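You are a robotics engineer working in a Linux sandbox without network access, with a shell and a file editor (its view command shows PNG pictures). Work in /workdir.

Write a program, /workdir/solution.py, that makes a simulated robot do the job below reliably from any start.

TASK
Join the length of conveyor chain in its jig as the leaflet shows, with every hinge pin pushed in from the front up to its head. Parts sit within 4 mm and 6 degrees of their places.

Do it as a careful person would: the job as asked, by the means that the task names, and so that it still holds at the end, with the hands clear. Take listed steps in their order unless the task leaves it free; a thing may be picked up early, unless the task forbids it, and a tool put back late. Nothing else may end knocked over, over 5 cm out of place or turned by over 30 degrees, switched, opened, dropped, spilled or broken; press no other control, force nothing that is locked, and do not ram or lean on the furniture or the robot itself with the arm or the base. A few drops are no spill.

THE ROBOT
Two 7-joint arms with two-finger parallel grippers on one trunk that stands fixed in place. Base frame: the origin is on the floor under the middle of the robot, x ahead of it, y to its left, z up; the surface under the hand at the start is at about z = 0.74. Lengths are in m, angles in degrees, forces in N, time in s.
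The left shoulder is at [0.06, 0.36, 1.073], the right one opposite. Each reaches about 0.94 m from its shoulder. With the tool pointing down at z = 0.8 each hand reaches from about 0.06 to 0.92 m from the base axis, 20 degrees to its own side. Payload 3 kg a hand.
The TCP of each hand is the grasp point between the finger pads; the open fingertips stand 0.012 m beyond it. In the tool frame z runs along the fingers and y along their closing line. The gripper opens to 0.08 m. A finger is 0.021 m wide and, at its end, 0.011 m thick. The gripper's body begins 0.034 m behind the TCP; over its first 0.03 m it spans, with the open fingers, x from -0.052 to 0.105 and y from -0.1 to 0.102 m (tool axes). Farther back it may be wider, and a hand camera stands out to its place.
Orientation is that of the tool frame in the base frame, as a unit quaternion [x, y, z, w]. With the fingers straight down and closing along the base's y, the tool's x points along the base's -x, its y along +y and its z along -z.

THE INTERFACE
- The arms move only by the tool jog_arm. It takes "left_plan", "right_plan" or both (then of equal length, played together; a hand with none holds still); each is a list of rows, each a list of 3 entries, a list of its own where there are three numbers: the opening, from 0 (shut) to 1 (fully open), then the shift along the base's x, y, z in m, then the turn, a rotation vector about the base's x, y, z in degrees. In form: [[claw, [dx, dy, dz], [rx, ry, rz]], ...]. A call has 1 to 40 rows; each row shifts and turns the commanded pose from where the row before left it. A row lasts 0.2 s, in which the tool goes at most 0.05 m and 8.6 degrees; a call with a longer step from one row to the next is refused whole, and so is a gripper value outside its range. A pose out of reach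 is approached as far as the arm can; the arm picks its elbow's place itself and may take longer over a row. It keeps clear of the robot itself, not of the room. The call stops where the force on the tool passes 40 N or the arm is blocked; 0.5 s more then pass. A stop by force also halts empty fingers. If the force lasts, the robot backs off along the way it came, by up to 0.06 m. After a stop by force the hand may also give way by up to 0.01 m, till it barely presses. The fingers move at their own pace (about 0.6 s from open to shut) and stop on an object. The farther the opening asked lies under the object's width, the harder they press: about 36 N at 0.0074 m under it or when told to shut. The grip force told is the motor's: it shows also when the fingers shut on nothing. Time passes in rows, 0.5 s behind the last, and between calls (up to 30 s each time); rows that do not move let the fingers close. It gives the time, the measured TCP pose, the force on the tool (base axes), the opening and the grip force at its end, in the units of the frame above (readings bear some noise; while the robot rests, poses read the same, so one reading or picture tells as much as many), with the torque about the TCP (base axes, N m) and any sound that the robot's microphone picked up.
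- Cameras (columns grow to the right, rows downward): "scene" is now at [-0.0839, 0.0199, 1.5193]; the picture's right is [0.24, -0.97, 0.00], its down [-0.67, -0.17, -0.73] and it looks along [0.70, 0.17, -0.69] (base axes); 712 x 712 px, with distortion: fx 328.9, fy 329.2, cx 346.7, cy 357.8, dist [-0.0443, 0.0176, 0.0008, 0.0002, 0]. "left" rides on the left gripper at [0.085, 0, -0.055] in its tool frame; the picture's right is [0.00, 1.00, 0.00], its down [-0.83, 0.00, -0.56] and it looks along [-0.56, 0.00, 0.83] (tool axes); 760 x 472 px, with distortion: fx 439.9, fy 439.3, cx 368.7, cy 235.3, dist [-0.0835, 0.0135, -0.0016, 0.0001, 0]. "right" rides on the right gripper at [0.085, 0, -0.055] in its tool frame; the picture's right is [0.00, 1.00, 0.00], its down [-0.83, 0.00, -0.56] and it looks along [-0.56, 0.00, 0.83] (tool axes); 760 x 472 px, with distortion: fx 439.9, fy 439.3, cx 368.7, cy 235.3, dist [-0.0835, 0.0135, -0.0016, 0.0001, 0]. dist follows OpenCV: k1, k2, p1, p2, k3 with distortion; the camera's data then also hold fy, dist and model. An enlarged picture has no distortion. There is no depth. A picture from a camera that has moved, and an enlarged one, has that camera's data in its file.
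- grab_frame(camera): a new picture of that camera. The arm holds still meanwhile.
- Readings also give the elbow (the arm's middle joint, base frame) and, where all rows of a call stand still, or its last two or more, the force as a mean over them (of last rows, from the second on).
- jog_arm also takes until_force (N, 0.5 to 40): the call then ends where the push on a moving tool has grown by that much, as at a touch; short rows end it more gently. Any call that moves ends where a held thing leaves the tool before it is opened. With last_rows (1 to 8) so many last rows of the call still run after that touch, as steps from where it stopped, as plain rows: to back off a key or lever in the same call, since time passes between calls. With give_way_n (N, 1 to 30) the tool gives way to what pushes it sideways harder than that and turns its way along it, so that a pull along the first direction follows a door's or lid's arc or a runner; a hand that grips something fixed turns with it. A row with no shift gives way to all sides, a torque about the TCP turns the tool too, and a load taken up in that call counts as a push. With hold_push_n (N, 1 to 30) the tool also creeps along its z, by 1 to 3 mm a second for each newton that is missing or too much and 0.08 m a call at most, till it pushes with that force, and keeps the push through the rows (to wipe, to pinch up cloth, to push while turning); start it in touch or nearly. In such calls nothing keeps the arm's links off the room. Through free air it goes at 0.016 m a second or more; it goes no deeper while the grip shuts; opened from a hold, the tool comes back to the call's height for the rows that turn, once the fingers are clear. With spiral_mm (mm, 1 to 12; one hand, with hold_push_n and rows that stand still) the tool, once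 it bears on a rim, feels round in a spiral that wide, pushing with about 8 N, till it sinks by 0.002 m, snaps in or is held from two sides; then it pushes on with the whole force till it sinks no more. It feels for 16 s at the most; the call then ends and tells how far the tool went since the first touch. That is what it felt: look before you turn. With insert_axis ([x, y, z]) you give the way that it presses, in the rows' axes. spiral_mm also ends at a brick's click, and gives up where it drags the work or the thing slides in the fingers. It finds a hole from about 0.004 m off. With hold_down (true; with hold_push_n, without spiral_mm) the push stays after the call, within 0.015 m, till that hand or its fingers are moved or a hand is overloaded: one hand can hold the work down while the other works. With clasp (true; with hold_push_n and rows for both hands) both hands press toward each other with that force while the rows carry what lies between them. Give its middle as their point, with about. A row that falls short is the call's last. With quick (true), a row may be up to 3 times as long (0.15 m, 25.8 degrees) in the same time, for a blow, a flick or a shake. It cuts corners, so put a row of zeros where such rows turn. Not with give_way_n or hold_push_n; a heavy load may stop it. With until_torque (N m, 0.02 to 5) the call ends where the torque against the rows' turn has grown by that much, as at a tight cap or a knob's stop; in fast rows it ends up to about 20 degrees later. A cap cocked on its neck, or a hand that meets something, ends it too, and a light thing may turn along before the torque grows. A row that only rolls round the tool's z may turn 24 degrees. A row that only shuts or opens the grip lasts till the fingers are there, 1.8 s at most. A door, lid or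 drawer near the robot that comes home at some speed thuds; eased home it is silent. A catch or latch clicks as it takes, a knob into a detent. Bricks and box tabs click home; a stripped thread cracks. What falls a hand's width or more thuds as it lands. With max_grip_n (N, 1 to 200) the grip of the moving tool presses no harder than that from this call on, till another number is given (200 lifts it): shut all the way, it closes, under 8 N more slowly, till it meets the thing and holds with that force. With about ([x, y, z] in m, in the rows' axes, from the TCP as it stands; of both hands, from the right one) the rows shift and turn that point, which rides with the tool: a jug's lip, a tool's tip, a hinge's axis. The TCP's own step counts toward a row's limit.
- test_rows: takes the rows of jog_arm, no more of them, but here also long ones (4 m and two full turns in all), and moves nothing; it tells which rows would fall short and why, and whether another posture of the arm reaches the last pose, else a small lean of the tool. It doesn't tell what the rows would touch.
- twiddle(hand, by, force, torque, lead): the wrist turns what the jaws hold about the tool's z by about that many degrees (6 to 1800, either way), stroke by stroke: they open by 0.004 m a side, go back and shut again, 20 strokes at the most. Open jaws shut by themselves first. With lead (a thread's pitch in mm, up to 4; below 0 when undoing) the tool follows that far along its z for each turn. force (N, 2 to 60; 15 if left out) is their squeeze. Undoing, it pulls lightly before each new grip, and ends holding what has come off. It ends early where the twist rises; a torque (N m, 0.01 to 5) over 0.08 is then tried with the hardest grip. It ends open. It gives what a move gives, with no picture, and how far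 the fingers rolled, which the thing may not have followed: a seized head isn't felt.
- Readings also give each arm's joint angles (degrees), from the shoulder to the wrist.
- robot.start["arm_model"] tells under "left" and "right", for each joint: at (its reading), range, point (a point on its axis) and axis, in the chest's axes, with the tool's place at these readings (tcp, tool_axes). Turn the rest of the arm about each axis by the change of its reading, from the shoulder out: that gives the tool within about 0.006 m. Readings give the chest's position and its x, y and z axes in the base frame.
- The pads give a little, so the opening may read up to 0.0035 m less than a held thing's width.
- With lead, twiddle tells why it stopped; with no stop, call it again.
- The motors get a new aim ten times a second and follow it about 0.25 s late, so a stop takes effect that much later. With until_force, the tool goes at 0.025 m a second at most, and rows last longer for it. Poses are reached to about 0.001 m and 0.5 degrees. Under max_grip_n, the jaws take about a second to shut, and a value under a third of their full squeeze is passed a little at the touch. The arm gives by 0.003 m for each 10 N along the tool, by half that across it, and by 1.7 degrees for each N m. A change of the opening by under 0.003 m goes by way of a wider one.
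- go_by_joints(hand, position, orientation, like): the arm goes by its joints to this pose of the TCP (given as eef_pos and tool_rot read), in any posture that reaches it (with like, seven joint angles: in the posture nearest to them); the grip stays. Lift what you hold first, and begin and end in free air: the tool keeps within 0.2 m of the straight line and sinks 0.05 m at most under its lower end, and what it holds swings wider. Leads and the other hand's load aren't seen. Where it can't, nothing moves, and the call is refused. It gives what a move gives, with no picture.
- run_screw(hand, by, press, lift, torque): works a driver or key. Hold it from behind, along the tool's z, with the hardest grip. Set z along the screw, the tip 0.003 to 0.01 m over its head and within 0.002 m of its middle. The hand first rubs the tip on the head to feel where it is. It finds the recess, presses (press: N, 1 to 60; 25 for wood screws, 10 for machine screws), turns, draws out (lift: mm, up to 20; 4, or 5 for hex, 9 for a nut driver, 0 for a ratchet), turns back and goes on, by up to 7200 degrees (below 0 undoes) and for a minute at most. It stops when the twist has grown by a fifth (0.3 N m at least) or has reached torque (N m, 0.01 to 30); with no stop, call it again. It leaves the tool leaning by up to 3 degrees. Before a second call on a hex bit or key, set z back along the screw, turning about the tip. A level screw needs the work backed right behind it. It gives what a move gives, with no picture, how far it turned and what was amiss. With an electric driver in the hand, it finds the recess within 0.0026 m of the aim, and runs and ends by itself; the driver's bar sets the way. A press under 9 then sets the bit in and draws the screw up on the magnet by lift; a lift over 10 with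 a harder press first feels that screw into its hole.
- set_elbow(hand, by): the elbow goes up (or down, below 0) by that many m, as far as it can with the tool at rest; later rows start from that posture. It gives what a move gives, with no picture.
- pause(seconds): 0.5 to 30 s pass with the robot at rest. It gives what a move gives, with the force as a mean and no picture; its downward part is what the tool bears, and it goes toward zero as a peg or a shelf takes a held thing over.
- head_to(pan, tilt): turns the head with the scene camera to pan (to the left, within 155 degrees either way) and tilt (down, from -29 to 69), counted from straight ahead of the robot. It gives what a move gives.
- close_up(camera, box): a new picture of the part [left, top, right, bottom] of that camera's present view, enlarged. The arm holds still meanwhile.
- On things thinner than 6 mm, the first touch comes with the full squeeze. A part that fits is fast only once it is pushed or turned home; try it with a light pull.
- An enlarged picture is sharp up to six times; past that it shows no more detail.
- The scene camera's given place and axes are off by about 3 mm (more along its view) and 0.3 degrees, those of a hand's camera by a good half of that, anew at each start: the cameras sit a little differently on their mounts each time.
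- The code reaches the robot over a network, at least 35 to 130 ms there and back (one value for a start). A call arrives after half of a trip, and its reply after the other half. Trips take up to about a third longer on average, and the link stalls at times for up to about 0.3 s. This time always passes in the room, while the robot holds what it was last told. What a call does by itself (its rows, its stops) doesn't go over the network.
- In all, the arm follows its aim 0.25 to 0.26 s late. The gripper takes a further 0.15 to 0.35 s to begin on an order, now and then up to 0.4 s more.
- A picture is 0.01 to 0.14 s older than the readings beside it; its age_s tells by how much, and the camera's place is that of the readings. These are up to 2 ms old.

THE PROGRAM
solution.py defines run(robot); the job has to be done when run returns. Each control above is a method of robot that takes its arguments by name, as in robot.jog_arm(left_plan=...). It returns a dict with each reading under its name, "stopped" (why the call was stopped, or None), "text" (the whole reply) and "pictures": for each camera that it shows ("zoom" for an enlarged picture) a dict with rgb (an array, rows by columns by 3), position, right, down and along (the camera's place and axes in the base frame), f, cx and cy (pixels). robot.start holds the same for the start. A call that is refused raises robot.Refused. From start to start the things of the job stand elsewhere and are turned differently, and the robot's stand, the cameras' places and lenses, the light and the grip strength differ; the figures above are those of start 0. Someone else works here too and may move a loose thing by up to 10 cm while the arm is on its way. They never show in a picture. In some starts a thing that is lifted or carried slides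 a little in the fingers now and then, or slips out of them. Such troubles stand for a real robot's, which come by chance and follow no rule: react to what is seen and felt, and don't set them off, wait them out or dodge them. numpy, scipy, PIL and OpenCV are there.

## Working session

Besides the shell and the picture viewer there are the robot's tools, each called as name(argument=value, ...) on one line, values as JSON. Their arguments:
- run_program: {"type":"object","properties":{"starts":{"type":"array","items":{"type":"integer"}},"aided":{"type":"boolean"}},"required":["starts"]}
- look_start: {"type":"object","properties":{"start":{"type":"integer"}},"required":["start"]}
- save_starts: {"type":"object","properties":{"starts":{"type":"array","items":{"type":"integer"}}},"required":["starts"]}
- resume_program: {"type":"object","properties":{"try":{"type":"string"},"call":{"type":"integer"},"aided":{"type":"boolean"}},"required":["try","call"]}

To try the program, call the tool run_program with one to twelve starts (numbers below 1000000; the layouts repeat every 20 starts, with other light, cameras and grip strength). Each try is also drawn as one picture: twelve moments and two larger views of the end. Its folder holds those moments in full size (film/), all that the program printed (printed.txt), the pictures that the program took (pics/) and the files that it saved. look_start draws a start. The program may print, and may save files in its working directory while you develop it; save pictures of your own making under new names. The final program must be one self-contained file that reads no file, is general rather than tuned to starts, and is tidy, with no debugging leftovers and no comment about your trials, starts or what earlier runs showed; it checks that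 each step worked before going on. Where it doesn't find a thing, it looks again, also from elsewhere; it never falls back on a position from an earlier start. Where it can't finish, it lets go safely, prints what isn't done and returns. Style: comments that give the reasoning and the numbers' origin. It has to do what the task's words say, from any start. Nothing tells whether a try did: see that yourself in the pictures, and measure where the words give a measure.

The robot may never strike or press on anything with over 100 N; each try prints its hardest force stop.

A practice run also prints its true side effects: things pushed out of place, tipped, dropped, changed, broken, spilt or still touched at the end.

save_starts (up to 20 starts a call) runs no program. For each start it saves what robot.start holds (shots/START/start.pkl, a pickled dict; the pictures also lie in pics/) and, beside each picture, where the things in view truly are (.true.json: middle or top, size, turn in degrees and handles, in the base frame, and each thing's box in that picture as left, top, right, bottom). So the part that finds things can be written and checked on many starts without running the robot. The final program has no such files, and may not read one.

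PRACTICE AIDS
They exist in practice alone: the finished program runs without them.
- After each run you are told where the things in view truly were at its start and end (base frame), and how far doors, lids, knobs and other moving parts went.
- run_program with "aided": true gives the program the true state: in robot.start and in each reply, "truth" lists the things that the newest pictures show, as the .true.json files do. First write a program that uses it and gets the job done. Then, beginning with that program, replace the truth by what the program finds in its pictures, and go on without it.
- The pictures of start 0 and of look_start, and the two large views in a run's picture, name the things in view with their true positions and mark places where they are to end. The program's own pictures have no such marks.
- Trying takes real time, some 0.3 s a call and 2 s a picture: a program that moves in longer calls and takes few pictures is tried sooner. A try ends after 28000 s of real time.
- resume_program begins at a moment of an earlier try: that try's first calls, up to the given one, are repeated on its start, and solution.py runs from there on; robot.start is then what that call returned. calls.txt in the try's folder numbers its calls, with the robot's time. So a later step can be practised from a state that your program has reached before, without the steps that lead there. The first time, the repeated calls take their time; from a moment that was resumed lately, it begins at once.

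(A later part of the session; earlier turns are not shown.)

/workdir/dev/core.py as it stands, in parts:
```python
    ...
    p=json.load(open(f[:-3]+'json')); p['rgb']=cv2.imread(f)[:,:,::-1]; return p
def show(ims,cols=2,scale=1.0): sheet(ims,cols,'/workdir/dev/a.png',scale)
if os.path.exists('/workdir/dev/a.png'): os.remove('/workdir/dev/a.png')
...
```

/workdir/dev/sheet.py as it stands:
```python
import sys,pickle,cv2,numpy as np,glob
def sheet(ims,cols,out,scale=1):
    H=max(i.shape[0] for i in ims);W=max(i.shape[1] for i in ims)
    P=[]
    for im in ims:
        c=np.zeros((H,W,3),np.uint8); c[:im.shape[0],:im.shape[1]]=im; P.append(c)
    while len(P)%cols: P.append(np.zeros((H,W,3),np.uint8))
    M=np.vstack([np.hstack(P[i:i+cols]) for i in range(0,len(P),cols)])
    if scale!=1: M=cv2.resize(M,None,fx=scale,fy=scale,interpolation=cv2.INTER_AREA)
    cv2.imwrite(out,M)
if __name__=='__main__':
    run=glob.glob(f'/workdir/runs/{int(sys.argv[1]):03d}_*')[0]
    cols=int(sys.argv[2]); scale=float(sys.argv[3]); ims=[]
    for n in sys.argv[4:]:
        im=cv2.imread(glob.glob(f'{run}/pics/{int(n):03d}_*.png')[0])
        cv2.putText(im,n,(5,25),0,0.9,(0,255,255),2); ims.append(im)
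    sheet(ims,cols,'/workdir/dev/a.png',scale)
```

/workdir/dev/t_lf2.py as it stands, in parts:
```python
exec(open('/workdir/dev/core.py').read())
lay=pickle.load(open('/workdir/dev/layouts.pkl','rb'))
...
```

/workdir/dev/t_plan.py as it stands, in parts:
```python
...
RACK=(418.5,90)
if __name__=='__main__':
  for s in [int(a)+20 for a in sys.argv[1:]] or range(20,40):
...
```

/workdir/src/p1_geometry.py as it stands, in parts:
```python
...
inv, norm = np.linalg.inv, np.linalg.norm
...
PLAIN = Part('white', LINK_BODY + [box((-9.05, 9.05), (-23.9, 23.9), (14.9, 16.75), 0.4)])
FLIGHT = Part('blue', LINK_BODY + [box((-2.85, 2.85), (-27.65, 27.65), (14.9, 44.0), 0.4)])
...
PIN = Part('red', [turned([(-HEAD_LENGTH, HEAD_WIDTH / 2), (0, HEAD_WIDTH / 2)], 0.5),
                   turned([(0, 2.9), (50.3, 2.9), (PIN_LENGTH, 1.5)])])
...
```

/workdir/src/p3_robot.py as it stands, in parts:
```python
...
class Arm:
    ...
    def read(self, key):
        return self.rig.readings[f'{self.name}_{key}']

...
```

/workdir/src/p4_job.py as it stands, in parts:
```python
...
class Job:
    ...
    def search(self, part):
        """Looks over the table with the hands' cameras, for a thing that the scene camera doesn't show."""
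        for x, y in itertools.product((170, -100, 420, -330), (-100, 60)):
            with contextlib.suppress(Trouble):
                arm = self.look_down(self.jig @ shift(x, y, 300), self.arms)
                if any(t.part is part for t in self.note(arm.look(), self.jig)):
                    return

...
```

run_program(starts=[8,3,4,9], aided=true)

```text
start 8: the program ran to its end; ended at 466 s after 256 calls; force stops 0; side effects: none; picture: runs/021_start8/film.png
truly, at the start (base frame, m): plain link middle [0.554, 0.427, 0.748], turned 94.0 degrees; flight link middle [0.738, 0.308, 0.762], turned 135.0 degrees; plain link middle [0.379, 0.488, 0.748], turned 94.0 degrees; plain link middle [0.363, 0.267, 0.748], turned 72.0 degrees; plain link middle [0.573, 0.309, 0.748], turned 94.0 degrees; flight link middle [0.466, 0.391, 0.762], turned 83.0 degrees; plain link middle [0.665, 0.09, 0.748], turned 173.0 degrees; plain link middle [0.398, 0.0, 0.748], turned -82.0 degrees; hinge pin middle [0.602, -0.11, 0.763], turned -90.0 degrees; hinge pin middle [0.602, -0.14, 0.763], turned -90.0 degrees; hinge pin middle [0.602, -0.169, 0.763], turned -90.0 degrees; hinge pin middle [0.602, -0.2, 0.763], turned -90.0 degrees; hinge pin middle [0.602, -0.229, 0.763], turned -90.0 degrees; hinge pin middle [0.602, -0.26, 0.763], turned -90.0 degrees; hinge pin middle [0.602, -0.289, 0.763], turned -90.0 degrees; chain leaflet middle [0.849, 0.0, 0.873], turned -89.0 degrees
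truly, at the end (base frame, m): plain link middle [0.415, 0.105, 0.757], turned -113.0 degrees; flight link middle [0.471, 0.1, 0.792], turned -30.0 degrees; plain link middle [0.386, 0.406, 0.748], turned 94.0 degrees; plain link middle [0.468, -0.087, 0.778], turned -78.0 degrees; plain link middle [0.561, 0.007, 0.748], turned -164.0 degrees; flight link middle [0.418, 0.146, 0.774], turned -102.0 degrees; plain link middle [0.417, 0.06, 0.748], turned -80.0 degrees; plain link middle [0.432, 0.184, 0.765], turned -100.0 degrees; hinge pin middle [0.425, 0.253, 0.744], turned -113.0 degrees; hinge pin middle [0.491, 0.053, 0.774], turned 143.0 degrees; hinge pin middle [0.387, -0.057, 0.744], turned -154.0 degrees; hinge pin middle [0.602, -0.229, 0.763], turned -90.0 degrees; hinge pin middle [0.602, -0.26, 0.763], turned -90.0 degrees; hinge pin middle [0.602, -0.289, 0.763], turned -90.0 degrees
3 the fingers did not close on the part as they should

start 3: the program ran to its end; ended at 521 s after 268 calls; force stops 0; side effects: none; picture: runs/021_start3/film.png
truly, at the start (base frame, m): plain link middle [0.783, 0.416, 0.748], turned -104.0 degrees; flight link middle [0.736, 0.017, 0.762], turned -8.0 degrees; plain link middle [0.467, 0.108, 0.748], turned 122.0 degrees; plain link middle [0.594, 0.341, 0.748], turned 46.0 degrees; plain link middle [0.682, 0.153, 0.748], turned 0.0 degrees; flight link middle [0.478, 0.411, 0.762], turned 112.0 degrees; plain link middle [0.465, -0.162, 0.748], turned 106.0 degrees; plain link middle [0.785, 0.111, 0.748], turned 18.0 degrees; hinge pin middle [0.702, -0.161, 0.763], turned -90.0 degrees; hinge pin middle [0.702, -0.191, 0.763], turned -90.0 degrees; hinge pin middle [0.702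, -0.219, 0.763], turned -90.0 degrees; hinge pin middle [0.702, -0.251, 0.763], turned -90.0 degrees; hinge pin middle [0.702, -0.279, 0.763], turned -90.0 degrees; hinge pin middle [0.702, -0.311, 0.763], turned -90.0 degrees; hinge pin middle [0.702, -0.339, 0.763], turned -90.0 degrees
truly, at the end (base frame, m): plain link middle [0.717, 0.147, 0.748], turned 106.0 degrees; flight link middle [0.585, 0.101, 0.792], turned -90.0 degrees; plain link middle [0.521, 0.068, 0.748], turned 10.0 degrees; plain link middle [0.585, 0.02, 0.778], turned -90.0 degrees; plain link middle [0.585, 0.06, 0.778], turned -89.0 degrees; flight link middle [0.579, -0.136, 0.792], turned -163.0 degrees; plain link middle [0.585, 0.141, 0.778], turned -89.0 degrees; plain link middle [0.573, -0.039, 0.778], turned -110.0 degrees; hinge pin middle [0.58, 0.121, 0.777], turned -90.0 degrees; hinge pin middle [0.443, -0.021, 0.744], turned -114.0 degrees; hinge pin middle [0.727, -0.07, 0.744], turned -60.0 degrees; hinge pin middle [0.607, -0.112, 0.778], turned -10.0 degrees; hinge pin middle [0.702, -0.279, 0.763], turned -90.0 degrees; hinge pin middle [0.702, -0.311, 0.763], turned -90.0 degrees; hinge pin middle [0.702, -0.339, 0.763], turned -90.0 degrees

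start 4: the program crashed; ended at 22 s after 13 calls; force stops 1, the hardest at 40 N; side effects: none; picture: runs/021_start4/film.png
truly, at the start (base frame, m): plain link middle [0.47, 0.188, 0.748], turned -121.0 degrees; flight link middle [0.688, 0.04, 0.762], turned 173.0 degrees; plain link middle [0.663, 0.35, 0.748], turned -150.0 degrees; plain link middle [0.694, 0.228, 0.748], turned -100.0 degrees; plain link middle [0.484, 0.049, 0.748], turned -156.0 degrees; flight link middle [0.544, 0.277, 0.762], turned 109.0 degrees; plain link middle [0.478, -0.041, 0.748], turned 166.0 degrees; plain link middle [0.686, -0.084, 0.748], turned -99.0 degrees; hinge pin middle [0.702, -0.21, 0.763], turned -90.0 degrees; hinge pin middle [0.702, -0.24, 0.763], turned -90.0 degrees; hinge pin middle [0.702, -0.269, 0.763], turned -90.0 degrees; hinge pin middle [0.702, -0.3, 0.763], turned -90.0 degrees; hinge pin middle [0.702, -0.329, 0.763], turned -90.0 degrees; hinge pin middle [0.702, -0.36, 0.763], turned -90.0 degrees; hinge pin middle [0.702, -0.389, 0.763], turned -90.0 degrees
truly, at the end (base frame, m): plain link middle [0.47, 0.188, 0.748], turned -121.0 degrees; flight link middle [0.688, 0.04, 0.762], turned 173.0 degrees; plain link middle [0.663, 0.35, 0.748], turned -150.0 degrees; plain link middle [0.694, 0.228, 0.748], turned -100.0 degrees; plain link middle [0.484, 0.049, 0.748], turned -156.0 degrees; flight link middle [0.544, 0.277, 0.762], turned 109.0 degrees; plain link middle [0.478, -0.041, 0.748], turned 166.0 degrees; plain link middle [0.686, -0.084, 0.748], turned -99.0 degrees; hinge pin middle [0.702, -0.21, 0.763], turned -90.0 degrees; hinge pin middle [0.702, -0.24, 0.763], turned -90.0 degrees; hinge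 pin middle [0.702, -0.269, 0.763], turned -90.0 degrees; hinge pin middle [0.702, -0.3, 0.763], turned -90.0 degrees; hinge pin middle [0.702, -0.329, 0.763], turned -90.0 degrees; hinge pin middle [0.702, -0.36, 0.763], turned -90.0 degrees; hinge pin middle [0.702, -0.389, 0.763], turned -90.0 degrees; chain leaflet middle [0.915, -0.049, 0.873], turned -101.0 degrees
[13] Traceback (most recent call last):
  File "<frozen runpy>", line 203, in _run_module_as_main
  File "<frozen runpy>", line 88, in _run_code
  File "solution.py", line 1605, in run
    J = Job(robot); J.survey()
                    ~~~~~~~~^^
  File "solution.py", line 1578, in outer
    try: r = inner(self, *a, **k)
             ~~~~~^^^^^^^^^^^^^^^
  File "solution.py", line 813, in survey
    self.locate_jig()
    ~~~~~~~~~~~~~~~^^
  File "solution.py", line 842, in locate_jig
    self.calibrate(arm, seen)
    ~~~~~~~~~~~~~~^^^^^^^^^^^
  File "solution.py", line 1578, in outer
    try: r = inner(self, *a, **k)
             ~~~~~^^^^^^^^^^^^^^^
  File "solution.py", line 885, in calibrate
    arm.jig = measured(shift(z=self.feel_bed(arm, jig)) @ jig)
                               ~~~~~~~~~~~~~^^^^^^^^^^
  File "solution.py", line 895, in feel_bed
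    if not arm.feel((0, 0, -28), 3, 1.2):
           ~~~~~~~~^^^^^^^^^^^^^^^^^^^^^
  File "solution.py", line 698, in feel
    return self.creep(shift(*way) @ self.aim, force, step)
           ~~~~~~~~~~^^^^^^^^^^^^^^^^^^^^^^^^^^^^^^^^^^^^^
  File "solution.py", line 691, in creep
    raise Trouble(f'the {self.name} arm stopped: {stopped}')
<run_path>.Trouble: the left arm stopped: stopped in row 15 (left hand): the force on the tool passed its limit at 40 N (the readings are from after the stop); the commanded pose is now the measured one

start 9: the program ran to its end; ended at 457 s after 248 calls; force stops 0; side effects: none; picture: runs/021_start9/film.png
truly, at the start (base frame, m): plain link middle [0.428, 0.333, 0.748], turned 96.0 degrees; flight link middle [0.668, 0.232, 0.762], turned 123.0 degrees; plain link middle [0.599, 0.568, 0.748], turned -28.0 degrees; plain link middle [0.643, 0.059, 0.748], turned -92.0 degrees; plain link middle [0.706, 0.38, 0.748], turned -159.0 degrees; flight link middle [0.517, 0.399, 0.762], turned -141.0 degrees; plain link middle [0.438, 0.237, 0.748], turned 21.0 degrees; plain link middle [0.445, 0.053, 0.748], turned 178.0 degrees; hinge pin middle [0.652, -0.061, 0.763], turned -90.0 degrees; hinge pin middle [0.652, -0.091, 0.763], turned -90.0 degrees; hinge pin middle [0.652, -0.119, 0.763], turned -90.0 degrees; hinge pin middle [0.652, -0.151, 0.763], turned -90.0 degrees; hinge pin middle [0.652, -0.179, 0.763], turned -90.0 degrees; hinge pin middle [0.652, -0.211, 0.763], turned -90.0 degrees; hinge pin middle [0.652, -0.239, 0.763], turned -90.0 degrees; chain leaflet middle [0.843, -0.033, 0.873], turned -85.0 degrees
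truly, at the end (base frame, m): plain link middle [0.535, 0.16, 0.778], turned -90.0 degrees; flight link middle [0.622, -0.005, 0.762], turned -84.0 degrees; plain link middle [0.474, 0.253, 0.748], turned -78.0 degrees; plain link middle [0.667, 0.155, 0.748], turned -117.0 degrees; plain link middle [0.535, 0.12, 0.778], turned -90.0 degrees; flight link middle [0.535, 0.2, 0.792], turned -90.0 degrees; plain link middle [0.567, 0.04, 0.784], turned -55.0 degrees; plain link middle [0.535, 0.24, 0.778], turned -90.0 degrees; hinge pin middle [0.53, 0.22, 0.777], turned -90.0 degrees; hinge pin middle [0.433, 0.165, 0.744], turned -40.0 degrees; hinge pin middle [0.605, 0.15, 0.744], turned -39.0 degrees; hinge pin middle [0.472, -0.019, 0.744], turned 136.0 degrees; hinge pin middle [0.652, -0.179, 0.763], turned -90.0 degrees; hinge pin middle [0.652, -0.211, 0.763], turned -90.0 degrees; hinge pin middle [0.652, -0.239, 0.763], turned -90.0 degrees
1 the left arm stopped: stopped in row 20 (left hand): the held thing left the tool; the commanded pose is now the measured one
```

```bash
cd /workdir && cat runs/021_start4/log.txt | cut -c1-260; tail -5 runs/021_start4/calls.txt | cut -c1-300
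```

```text
[0] SURVEY
[1]    t3 l SWING -> [ 312.9  695.2 1072.8] j[-52, -22, -1, 142, 0, 61, 0] like [-53, 10, 0, 115, 0, 60, 0] 
[2]    t4 r rows 4 d[ 0.   0.  79.9] uf None -> [ 559.7 -278.8 1071.5] F[ 0.9  0.8 -0.6] w79.8 j[6, -7, 4, 126, 0, 60, 9]  
[3]    t7 r SWING -> [ 287.4 -712.8 1073.2] j[-58, -22, 1, 142, 0, 61, 0] like [-57, 10, 0, 115, 0, 60, 0] 
[8]    t13 l SWING -> [ 526.8   92.4 1073.1] j[10, -12, 20, 141, -32, 24, -122] like [30, 10, 0, 115, 0, 60, -150] 
[9]    t16 l rows 8 d[  -0.     0.1 -204.8] uf None -> [528.   93.1 867.1] F[0.3 0.3 0.4] w79.9 j[9, 17, 18, 134, -98, 18, -63]  
[10]  calibrate fit black match 1.00 off [-0.36 -1.37 -3.68  0.03 -0.   -0.02]
[12]    t18 l rows 10 d[ 56.8 -23.5 -70.9] uf None -> [583.9  69.8 797.3] F[-0.3 -0.4 -0.1] w0.0 j[-4, 40, 33, 114, -36, 37, -128]  
[13]    t22 l rows 24 d[  0.   0. -28.] uf 3 -> [582.8  68.6 782. ] F[ 0.6 -0.6  0.8] w0.8 j[-3, 42, 32, 113, -37, 35, -127] STOP stopped in row 15 (left hand): the force on the tool passed its limit at 40 N (the reading 
[13] TROUBLE in calibrate the left arm stopped: stopped in row 15 (left hand): the force on the tool passed its limit at 40 N (the readings are from after the stop); the commanded pose is now the measured one
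9 15.6 s jog_arm
10 15.7 s close_up
11 15.8 s close_up
12 18.5 s jog_arm
13 21.8 s jog_arm
```

View /workdir/runs/021_start8/film.png

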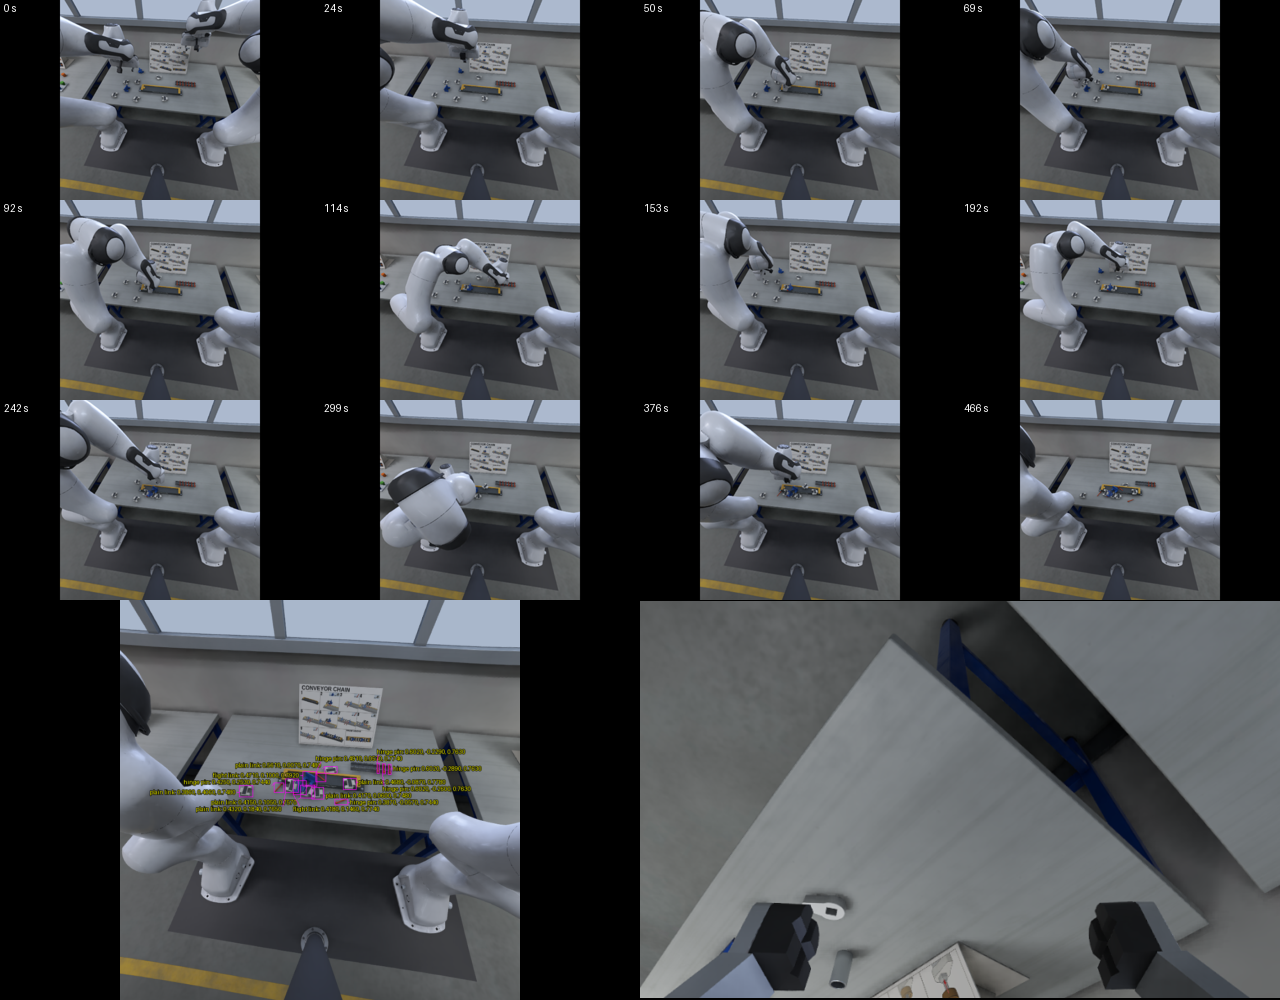

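```bash
cd /workdir && awk '/ t1[89][0-9] /{f=1} f{print} / t24[5-9] | t25[0-9] /{exit}' runs/021_start8/log.txt | sed 's/ j\[[^]]*\]//; s/ uf None//; s/   */ /g' | grep -v "see_link\|see_jig" | cut -c1-170 | tail -42
cat > dev/t_drop.py <<'EOF'
exec(open('/workdir/dev/core.py').read())
PARTS={'white':PLAIN,'blue':FLIGHT,'red':PIN}
def drops(runs=('021',)):
    out=[]
    for r in runs:
      for f in sorted(glob.glob(f'/workdir/runs/{r}_start*/drops.pkl')):
        for k,d in enumerate(pickle.load(open(f,'rb'))): d['id']=f.split('/')[-2][4:]+f'.{k}'; out.append(d)
    return out
if __name__=='__main__':
    D=drops(); ims=[]
    for d in D:
        im=d['views'][0][0]['rgb'][:,:,::-1].copy(); im=cv2.resize(im,(400,int(400*im.shape[0]/im.shape[1]))); cv2.putText(im,d['id']+d['part'],(5,20),0,0.6,(0,255,255),2); ims.append(cv2.copyMakeBorder(im,0,max(0,300-im.shape[0]),0,0,0)[:300])
    while len(ims)%4: ims.append(ims[0]*0)
    cv2.imwrite('/workdir/dev/a.png',np.vstack([np.hstack(ims[i:i+4]) for i in range(0,len(ims),4)]))
    print(D[0]['truth'][0], D[0]['views'][0][0]['rgb'].shape)
EOF
python3 dev/t_drop.py
```

```text
[102] link 2 at [-1.45 0.09 -0.16 0.27] 
[102] gaps {0: 0.0, 1: 0.1, 2: -0.7}
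[102] ADD_LINK 3
[102] plan [664. 91. 749.] left cost 0 open 68 risk 0.0 reach 136 None
[103] t192 l rows 17 d[177.4 -21.7 -11.5] -> [664.1 88.3 839. ] F[-0.1 -0.4 0.1] w67.7 
[104] noted [('w', 666, 90, 749, 173, 0.78)]
[104] plan [666. 90. 749.] left cost 0 open 68 risk 0.0 reach 132 None
[105] t193 l rows 3 d[ 2.7 -0.6 0. ] -> [667. 87.4 839.1] F[ 0. -0.1 0.7] w67.7 
[106] t197 l rows 14 d[ 0. 0. -66.1] uf 4 -> [667.2 90. 773. ] F[-0.3 0.5 0. ] w67.7 
[107] t198 l rows 5 d[ 0. 0. -12.] uf 6 -> [666.3 88.7 760.8] F[0.3 0.1 0.1] w67.7 
[108] t199 l rows 1 d[-0. 0.8 -1. ] uf 6 -> [666.4 90.4 759.8] F[ 0.5 0. -0.5] w67.7 
[109] t201 l rows 1 d[0. 0. 0.] -> [666.4 90.4 759.7] F[ 0. 0.3 -0.2] w54.7 
[109] LAY_LINK 3 0
[110] t206 l rows 23 d[-183.6 -37.9 52.4] -> [481.4 53.4 810.9] F[ 0.5 -0.3 0.2] w54.7 
[111] see_held fit white match 0.88 off [ 0.43 -0.06 -0.11 -0. -0. 0.26]
[111] held [ 0.53 -0.06 -0.62 -0.04 0.11 0.01]
[111] link 2 at [-1.5 -0.08 0.13 0.31] 
[112] t208 l rows 7 d[ 0.3 1.5 -20.1] uf 6 -> [483.4 54.5 791. ] F[ 0.6 0.5 -0.4] w54.7 
[113] t211 l rows 11 d[ 5. 0. -0.] uf 2 -> [485.5 54.7 791.4] F[-1.1 -0.8 -1. ] w54.7 STOP stopped in row 9 (left hand): the force on the tool changed by as much as was a
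[114] t211 l rows 1 d[ 0.4 0. -0. ] uf 7 -> [485.5 54.8 791.4] F[-0.5 -0.5 1.5] w54.7 
[115] t214 l rows 11 d[ 0.3 15.8 0. ] uf 7 -> [485.9 69.9 791.3] F[-2.6 -0.3 -0.8] w54.7 
[116] t215 l rows 3 d[-0. 1.2 0. ] uf 6 -> [485.4 71.1 792.3] F[-1.4 0.4 -0.7] w54.7 
[117] t216 l rows 3 d[-0. 1.2 0. ] uf 6 -> [485.4 72. 791.5] F[ 0.3 0.4 -0.5] w54.7 
[118] t218 l rows 10 d[ 0. 0. -4.5] uf 2 -> [485.5 72. 791.3] F[ 0. -0.1 -1. ] w54.7 STOP stopped in row 2 (left hand): the force on the tool changed by as much as was as
[119] t219 l rows 1 d[0. 0. 0.] -> [486.1 72. 791.3] F[-0.5 0.3 -0.3] w67.8 
[120] t220 l rows 4 d[ 0. 0. 60.] -> [487.6 71.5 850.2] F[1.3 0.6 0.6] w67.8 
[121] link 2 at [-1.67 0.06 0.09 0.28] 
[121] link 3 at [-0.96 -0.07 0.13 0.25] 
[121] gaps {0: 0.0, 1: 0.1, 2: -0.7, 3: 0.7}
[121] plan [739. 309. 760.] left cost 0 open 68 risk 0.0 reach 114 [689. 295.]
[122] t224 l rows 15 d[253.2 237.1 -14.1] -> [738.2 306.5 837.8] F[-0.1 0.4 0.5] w67.8 
[123] noted [('b', 738, 308, 762, 135, 0.86)]
[123] plan [738. 308. 762.] left cost 0 open 68 risk 0.0 reach 115 [689. 295.]
[124] t226 l rows 3 d[-1.2 -0.5 0. ] -> [738. 306.3 836.9] F[0.1 0.5 0.7] w67.8 
[125] t229 l rows 14 d[ 0. 0. -66.3] uf 4 -> [738.7 307.7 771.2] F[ 0.5 0.8 -0.4] w67.8 
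[126] t231 l rows 5 d[ 0. 0. -12.] uf 6 -> [738.1 308.4 758.7] F[-0.5 0.4 -0.2] w67.8 
[127] t233 l rows 1 d[0. 0. 0.] -> [738.1 308.5 758.5] F[0.6 0.2 0.8] w55.0 
[128] t240 l rows 32 d[-273.2 -200. 84.8] -> [463.8 107. 842.4] F[-0.5 0.4 -0.3] w54.7 
[129] t241 l rows 1 d[0. 0. 0.] -> [463.8 107. 842.4] F[-0.1 0.2 0.1] w67.8 
[130] t242 l rows 5 d[ 0. 0. 70.] -> [464.7 108.7 912.5] F[ 0. 0.8 -0.2] w67.8 
[131] t244 l rows 1 d[0. 0. 0.] -> [464.8 108.6 912.4] F[ 0.3 -0.5 -0.1] w79.8 
[132] t246 l rows 11 d[-69.8 -0.1 3.3] -> [394.4 109.2 917.5] F[0. 1.1 0.4] w79.8 
{'name': 'plain link', 'centre': [0.783, 0.416, 0.748], 'size': [0.055, 0.056, 0.017], 'yaw': -104.0, 'tilt': 0, 'foot_top_z': [0.74, 0.757]} (473, 760, 3)
```

View /workdir/dev/a.png

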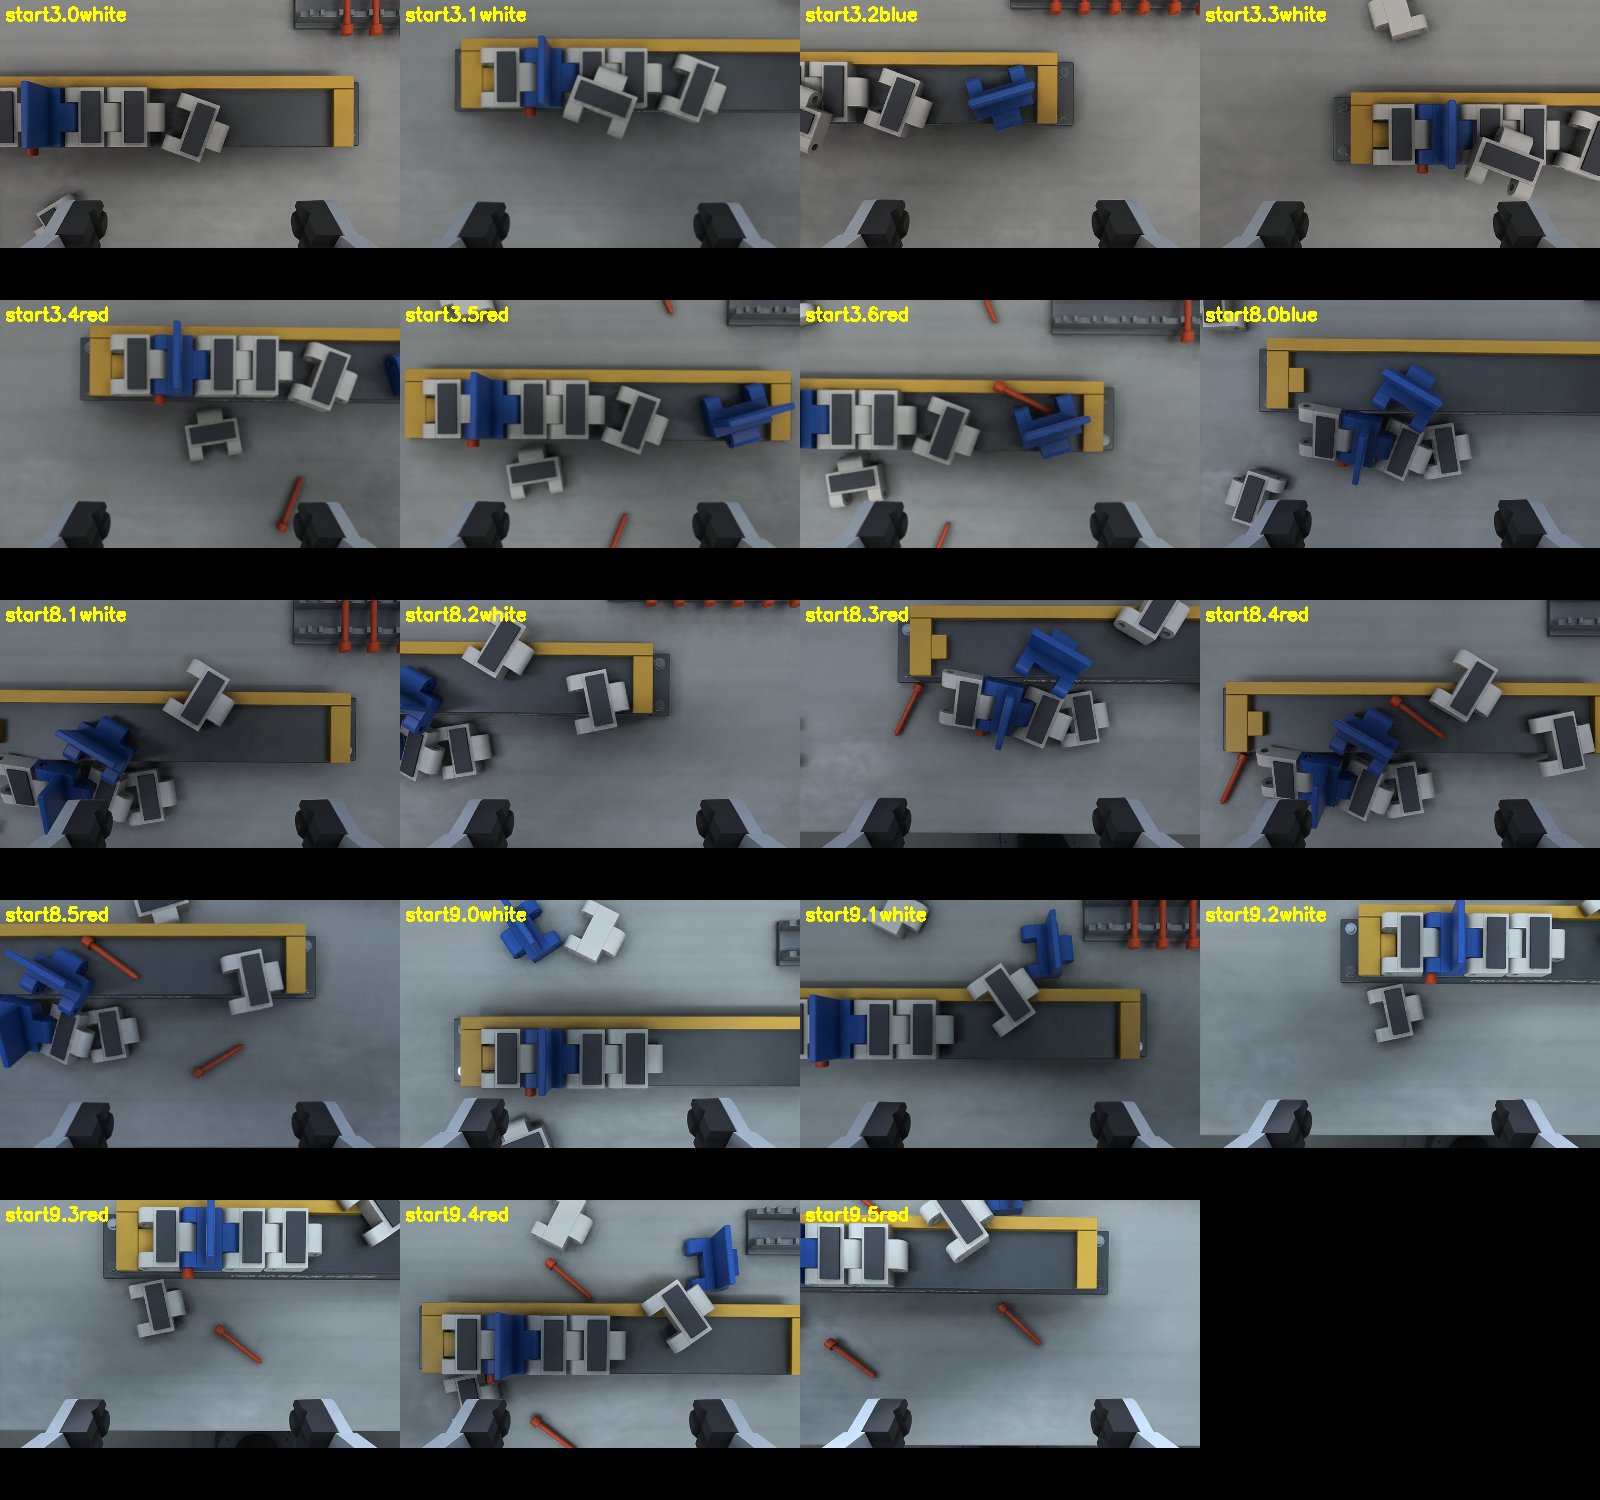

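```bash
cd /workdir && cat > solution.py <<'EOF'
def run(robot):
    r = robot.grab_frame(camera='left')
    print([(t['name'], t['centre'], t['yaw'], t['tilt']) for t in r['truth']])
    print(r['left_eef_pos'], r['left_width'])
EOF
sed -n 126,130p runs/021_start8/calls.txt
```

```text
126 230.9 s jog_arm
127 232.6 s jog_arm
128 239.6 s jog_arm
129 240.8 s jog_arm
130 242.3 s jog_arm
```

resume_program(try="021_start8", call=128, aided=true)

```text
start 8: the program crashed; ended at 233 s after 1 calls; force stops 0; side effects: none; picture: runs/022_start8/film.png
truly, at the start (base frame, m): plain link middle [0.554, 0.427, 0.748], turned 94.0 degrees; flight link middle [0.738, 0.308, 0.762], turned 135.0 degrees; plain link middle [0.379, 0.488, 0.748], turned 94.0 degrees; plain link middle [0.363, 0.267, 0.748], turned 72.0 degrees; plain link middle [0.573, 0.309, 0.748], turned 94.0 degrees; flight link middle [0.466, 0.391, 0.762], turned 83.0 degrees; plain link middle [0.665, 0.09, 0.748], turned 173.0 degrees; plain link middle [0.398, 0.0, 0.748], turned -82.0 degrees; hinge pin middle [0.602, -0.11, 0.763], turned -90.0 degrees; hinge pin middle [0.602, -0.14, 0.763], turned -90.0 degrees; hinge pin middle [0.602, -0.169, 0.763], turned -90.0 degrees; hinge pin middle [0.602, -0.2, 0.763], turned -90.0 degrees; hinge pin middle [0.602, -0.229, 0.763], turned -90.0 degrees; hinge pin middle [0.602, -0.26, 0.763], turned -90.0 degrees; hinge pin middle [0.602, -0.289, 0.763], turned -90.0 degrees; chain leaflet middle [0.849, 0.0, 0.873], turned -89.0 degrees
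truly, at the end (base frame, m): plain link middle [0.485, 0.112, 0.778], turned -90.0 degrees; flight link middle [0.748, 0.317, 0.762], turned 142.0 degrees; plain link middle [0.379, 0.488, 0.748], turned 94.0 degrees; plain link middle [0.363, 0.267, 0.748], turned 72.0 degrees; plain link middle [0.573, 0.309, 0.748], turned 94.0 degrees; flight link middle [0.485, 0.152, 0.792], turned -90.0 degrees; plain link middle [0.485, 0.071, 0.778], turned -90.0 degrees; plain link middle [0.485, 0.192, 0.778], turned -90.0 degrees; hinge pin middle [0.602, -0.14, 0.763], turned -90.0 degrees; hinge pin middle [0.602, -0.169, 0.763], turned -90.0 degrees; hinge pin middle [0.602, -0.2, 0.763], turned -90.0 degrees; hinge pin middle [0.602, -0.229, 0.763], turned -90.0 degrees; hinge pin middle [0.602, -0.26, 0.763], turned -90.0 degrees; hinge pin middle [0.602, -0.289, 0.763], turned -90.0 degrees; chain leaflet middle [0.849, 0.0, 0.873], turned -89.0 degrees
[('plain link', [0.485, 0.112, 0.778], -90.0, 0), ('flight link', [0.748, 0.317, 0.762], 142.0, 0), ('plain link', [0.379, 0.488, 0.748], 94.0, 0), ('plain link', [0.363, 0.267, 0.748], 72.0, 0), ('plain link', [0.573, 0.309, 0.748], 94.0, 0), ('flight link', [0.485, 0.152, 0.792], -90.0, 0), ('plain link', [0.485, 0.071, 0.778], -90.0, 0), ('plain link', [0.485, 0.192, 0.778], -90.0, 0), ('hinge pin', [0.48, 0.172, 0.777], -90.0, 90), ('hinge pin', [0.602, -0.14, 0.763], -90.0, 90), ('hinge pin', [0.602, -0.169, 0.763], -90.0, 90), ('hinge pin', [0.602, -0.2, 0.763], -90.0, 90), ('hinge pin', [0.602, -0.229, 0.763], -90.0, 90), ('hinge pin', [0.602, -0.26, 0.763], -90.0, 90), ('hinge pin', [0.602, -0.289, 0.763], -90.0, 90), ('chain leaflet', [0.849, 0.0, 0.873], -89.0, 0)]
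Traceback (most recent call last):
  File "solution.py", line 4, in run
    print(r['left_eef_pos'], r['left_width'])
          ~^^^^^^^^^^^^^^^^
KeyError: 'left_eef_pos'
```

```bash
cd /workdir && ls runs/022_start8 runs/022_start8/pics; tail -4 runs/022_start8/calls.txt; cat > solution.py <<'EOF'
def run(robot):
    print(robot.start['text'][:600])
    r = robot.grab_frame(camera='left')
    print([(t['name'], t['centre'], t['yaw'], t['tilt']) for t in r['truth'] if 'link' in t['name']])
EOF
```

```text
runs/022_start8:
calls.txt
film
film.png
pics
printed.txt
solution.py

runs/022_start8/pics:
160_left.json
160_left.png
126 229.1 s jog_arm
127 230.9 s jog_arm
128 233.3 s jog_arm
129 233.4 s grab_frame
```

resume_program(try="021_start8", call=129, aided=true)

```text
start 8: the program ran to its end; ended at 235 s after 1 calls; force stops 0; side effects: none; picture: runs/023_start8/film.png
truly, at the start (base frame, m): plain link middle [0.554, 0.427, 0.748], turned 94.0 degrees; flight link middle [0.738, 0.308, 0.762], turned 135.0 degrees; plain link middle [0.379, 0.488, 0.748], turned 94.0 degrees; plain link middle [0.363, 0.267, 0.748], turned 72.0 degrees; plain link middle [0.573, 0.309, 0.748], turned 94.0 degrees; flight link middle [0.466, 0.391, 0.762], turned 83.0 degrees; plain link middle [0.665, 0.09, 0.748], turned 173.0 degrees; plain link middle [0.398, 0.0, 0.748], turned -82.0 degrees; hinge pin middle [0.602, -0.11, 0.763], turned -90.0 degrees; hinge pin middle [0.602, -0.14, 0.763], turned -90.0 degrees; hinge pin middle [0.602, -0.169, 0.763], turned -90.0 degrees; hinge pin middle [0.602, -0.2, 0.763], turned -90.0 degrees; hinge pin middle [0.602, -0.229, 0.763], turned -90.0 degrees; hinge pin middle [0.602, -0.26, 0.763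], turned -90.0 degrees; hinge pin middle [0.602, -0.289, 0.763], turned -90.0 degrees; chain leaflet middle [0.849, 0.0, 0.873], turned -89.0 degrees
truly, at the end (base frame, m): plain link middle [0.485, 0.112, 0.778], turned -90.0 degrees; flight link middle [0.748, 0.317, 0.762], turned 142.0 degrees; plain link middle [0.379, 0.488, 0.748], turned 94.0 degrees; plain link middle [0.363, 0.267, 0.748], turned 72.0 degrees; plain link middle [0.573, 0.309, 0.748], turned 94.0 degrees; flight link middle [0.485, 0.152, 0.792], turned -90.0 degrees; plain link middle [0.485, 0.071, 0.778], turned -90.0 degrees; plain link middle [0.485, 0.192, 0.778], turned -90.0 degrees; hinge pin middle [0.602, -0.14, 0.763], turned -90.0 degrees; hinge pin middle [0.602, -0.169, 0.763], turned -90.0 degrees; hinge pin middle [0.602, -0.2, 0.763], turned -90.0 degrees; hinge pin middle [0.602, -0.229, 0.763], turned -90.0 degrees; hinge pin middle [0.602, -0.26, 0.763], turned -90.0 degrees; hinge pin middle [0.602, -0.289, 0.763], turned -90.0 degrees; chain leaflet middle [0.849, 0.0, 0.873], turned -89.0 degrees
clock: 234.7
left_eef_pos: [0.6464, 0.3103, 0.8451]
left_tool_rot: [0.38, 0.925, 0.002, 0.003]
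left_force: [0.8, 0.4, -0.2]
left_mean force: [-0.1, -0.09, -0.11]
left_torque: [-0.01, 0.0, 0.0]
left_width: 0.0684
left_grip_force: 0.1
left_joint angles: [9.6, 26.2, -4.7, 119.3, 3.5, 34.3, -42.3]
left_elbow: [0.2722, 0.3296, 1.3198]
right_eef_pos: [0.3417, -0.6722, 1.073]
right_tool_rot: [0.406, 0.914, 0.0, -0.002]
right_force: [-0.1, -0.2, -0.2]
right_mean force: [0.02, -0.24, -0.14]
right_torque: [0.02, -0.04, -0.02]
right_width: 0.0801
right_grip_force: 0.0
right_joint angles: [-44.6, -22.0, -
[('plain link', [0.485, 0.112, 0.778], -90.0, 0), ('flight link', [0.748, 0.317, 0.762], 142.0, 0), ('plain link', [0.379, 0.488, 0.748], 94.0, 0), ('plain link', [0.363, 0.267, 0.748], 72.0, 0), ('plain link', [0.573, 0.309, 0.748], 94.0, 0), ('flight link', [0.485, 0.152, 0.792], -90.0, 0), ('plain link', [0.485, 0.071, 0.778], -90.0, 0), ('plain link', [0.485, 0.192, 0.778], -90.0, 0)]
```

```bash
cd /workdir && python3 - <<'EOF'
import glob,re,numpy as np
R={'red':[], 'white':[], 'blue':[]}
for f in sorted(glob.glob('runs/0[12][0-9]_start*/log.txt')):
    if int(f[5:8])<15: continue
    col=None
    for l in open(f):
        m=re.search(r'see_held \w+ (\w+)',l)
        if m: col=m.group(1)
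        m=re.search(r' held \[(.*)\]',l)
        if m and col: R[col].append([float(x) for x in m.group(1).split()])
        if 'left the tool' in l and 'TROUBLE' in l: print(f[5:16], l[:60].strip())
for k,v in R.items():
    v=np.array(v); d=np.linalg.norm(v[:,:3],axis=1); a=np.linalg.norm(v[:,3:],axis=1)
    print(k,len(v),'shift pct',np.percentile(d,[50,80,90,97,100]).round(1),'turn',np.percentile(a,[50,80,90,97,100]).round(1))
EOF
```

```text
019_start45 [187] TROUBLE in lay_link the left arm stopped: stopped in r
020_start72 [289] TROUBLE in put_down the right arm stopped: stopped in
red 73 shift pct [0.6 0.9 1.  1.2 1.9] turn [0.9 1.3 1.6 1.8 2.1]
white 99 shift pct [0.6 0.9 1.2 2.9 6.7] turn [0.3 0.4 0.5 1.  3.5]
blue 31 shift pct [0.7 1.1 1.3 5.7 6.1] turn [ 0.5  0.6  0.7  3.4 15.4]
```

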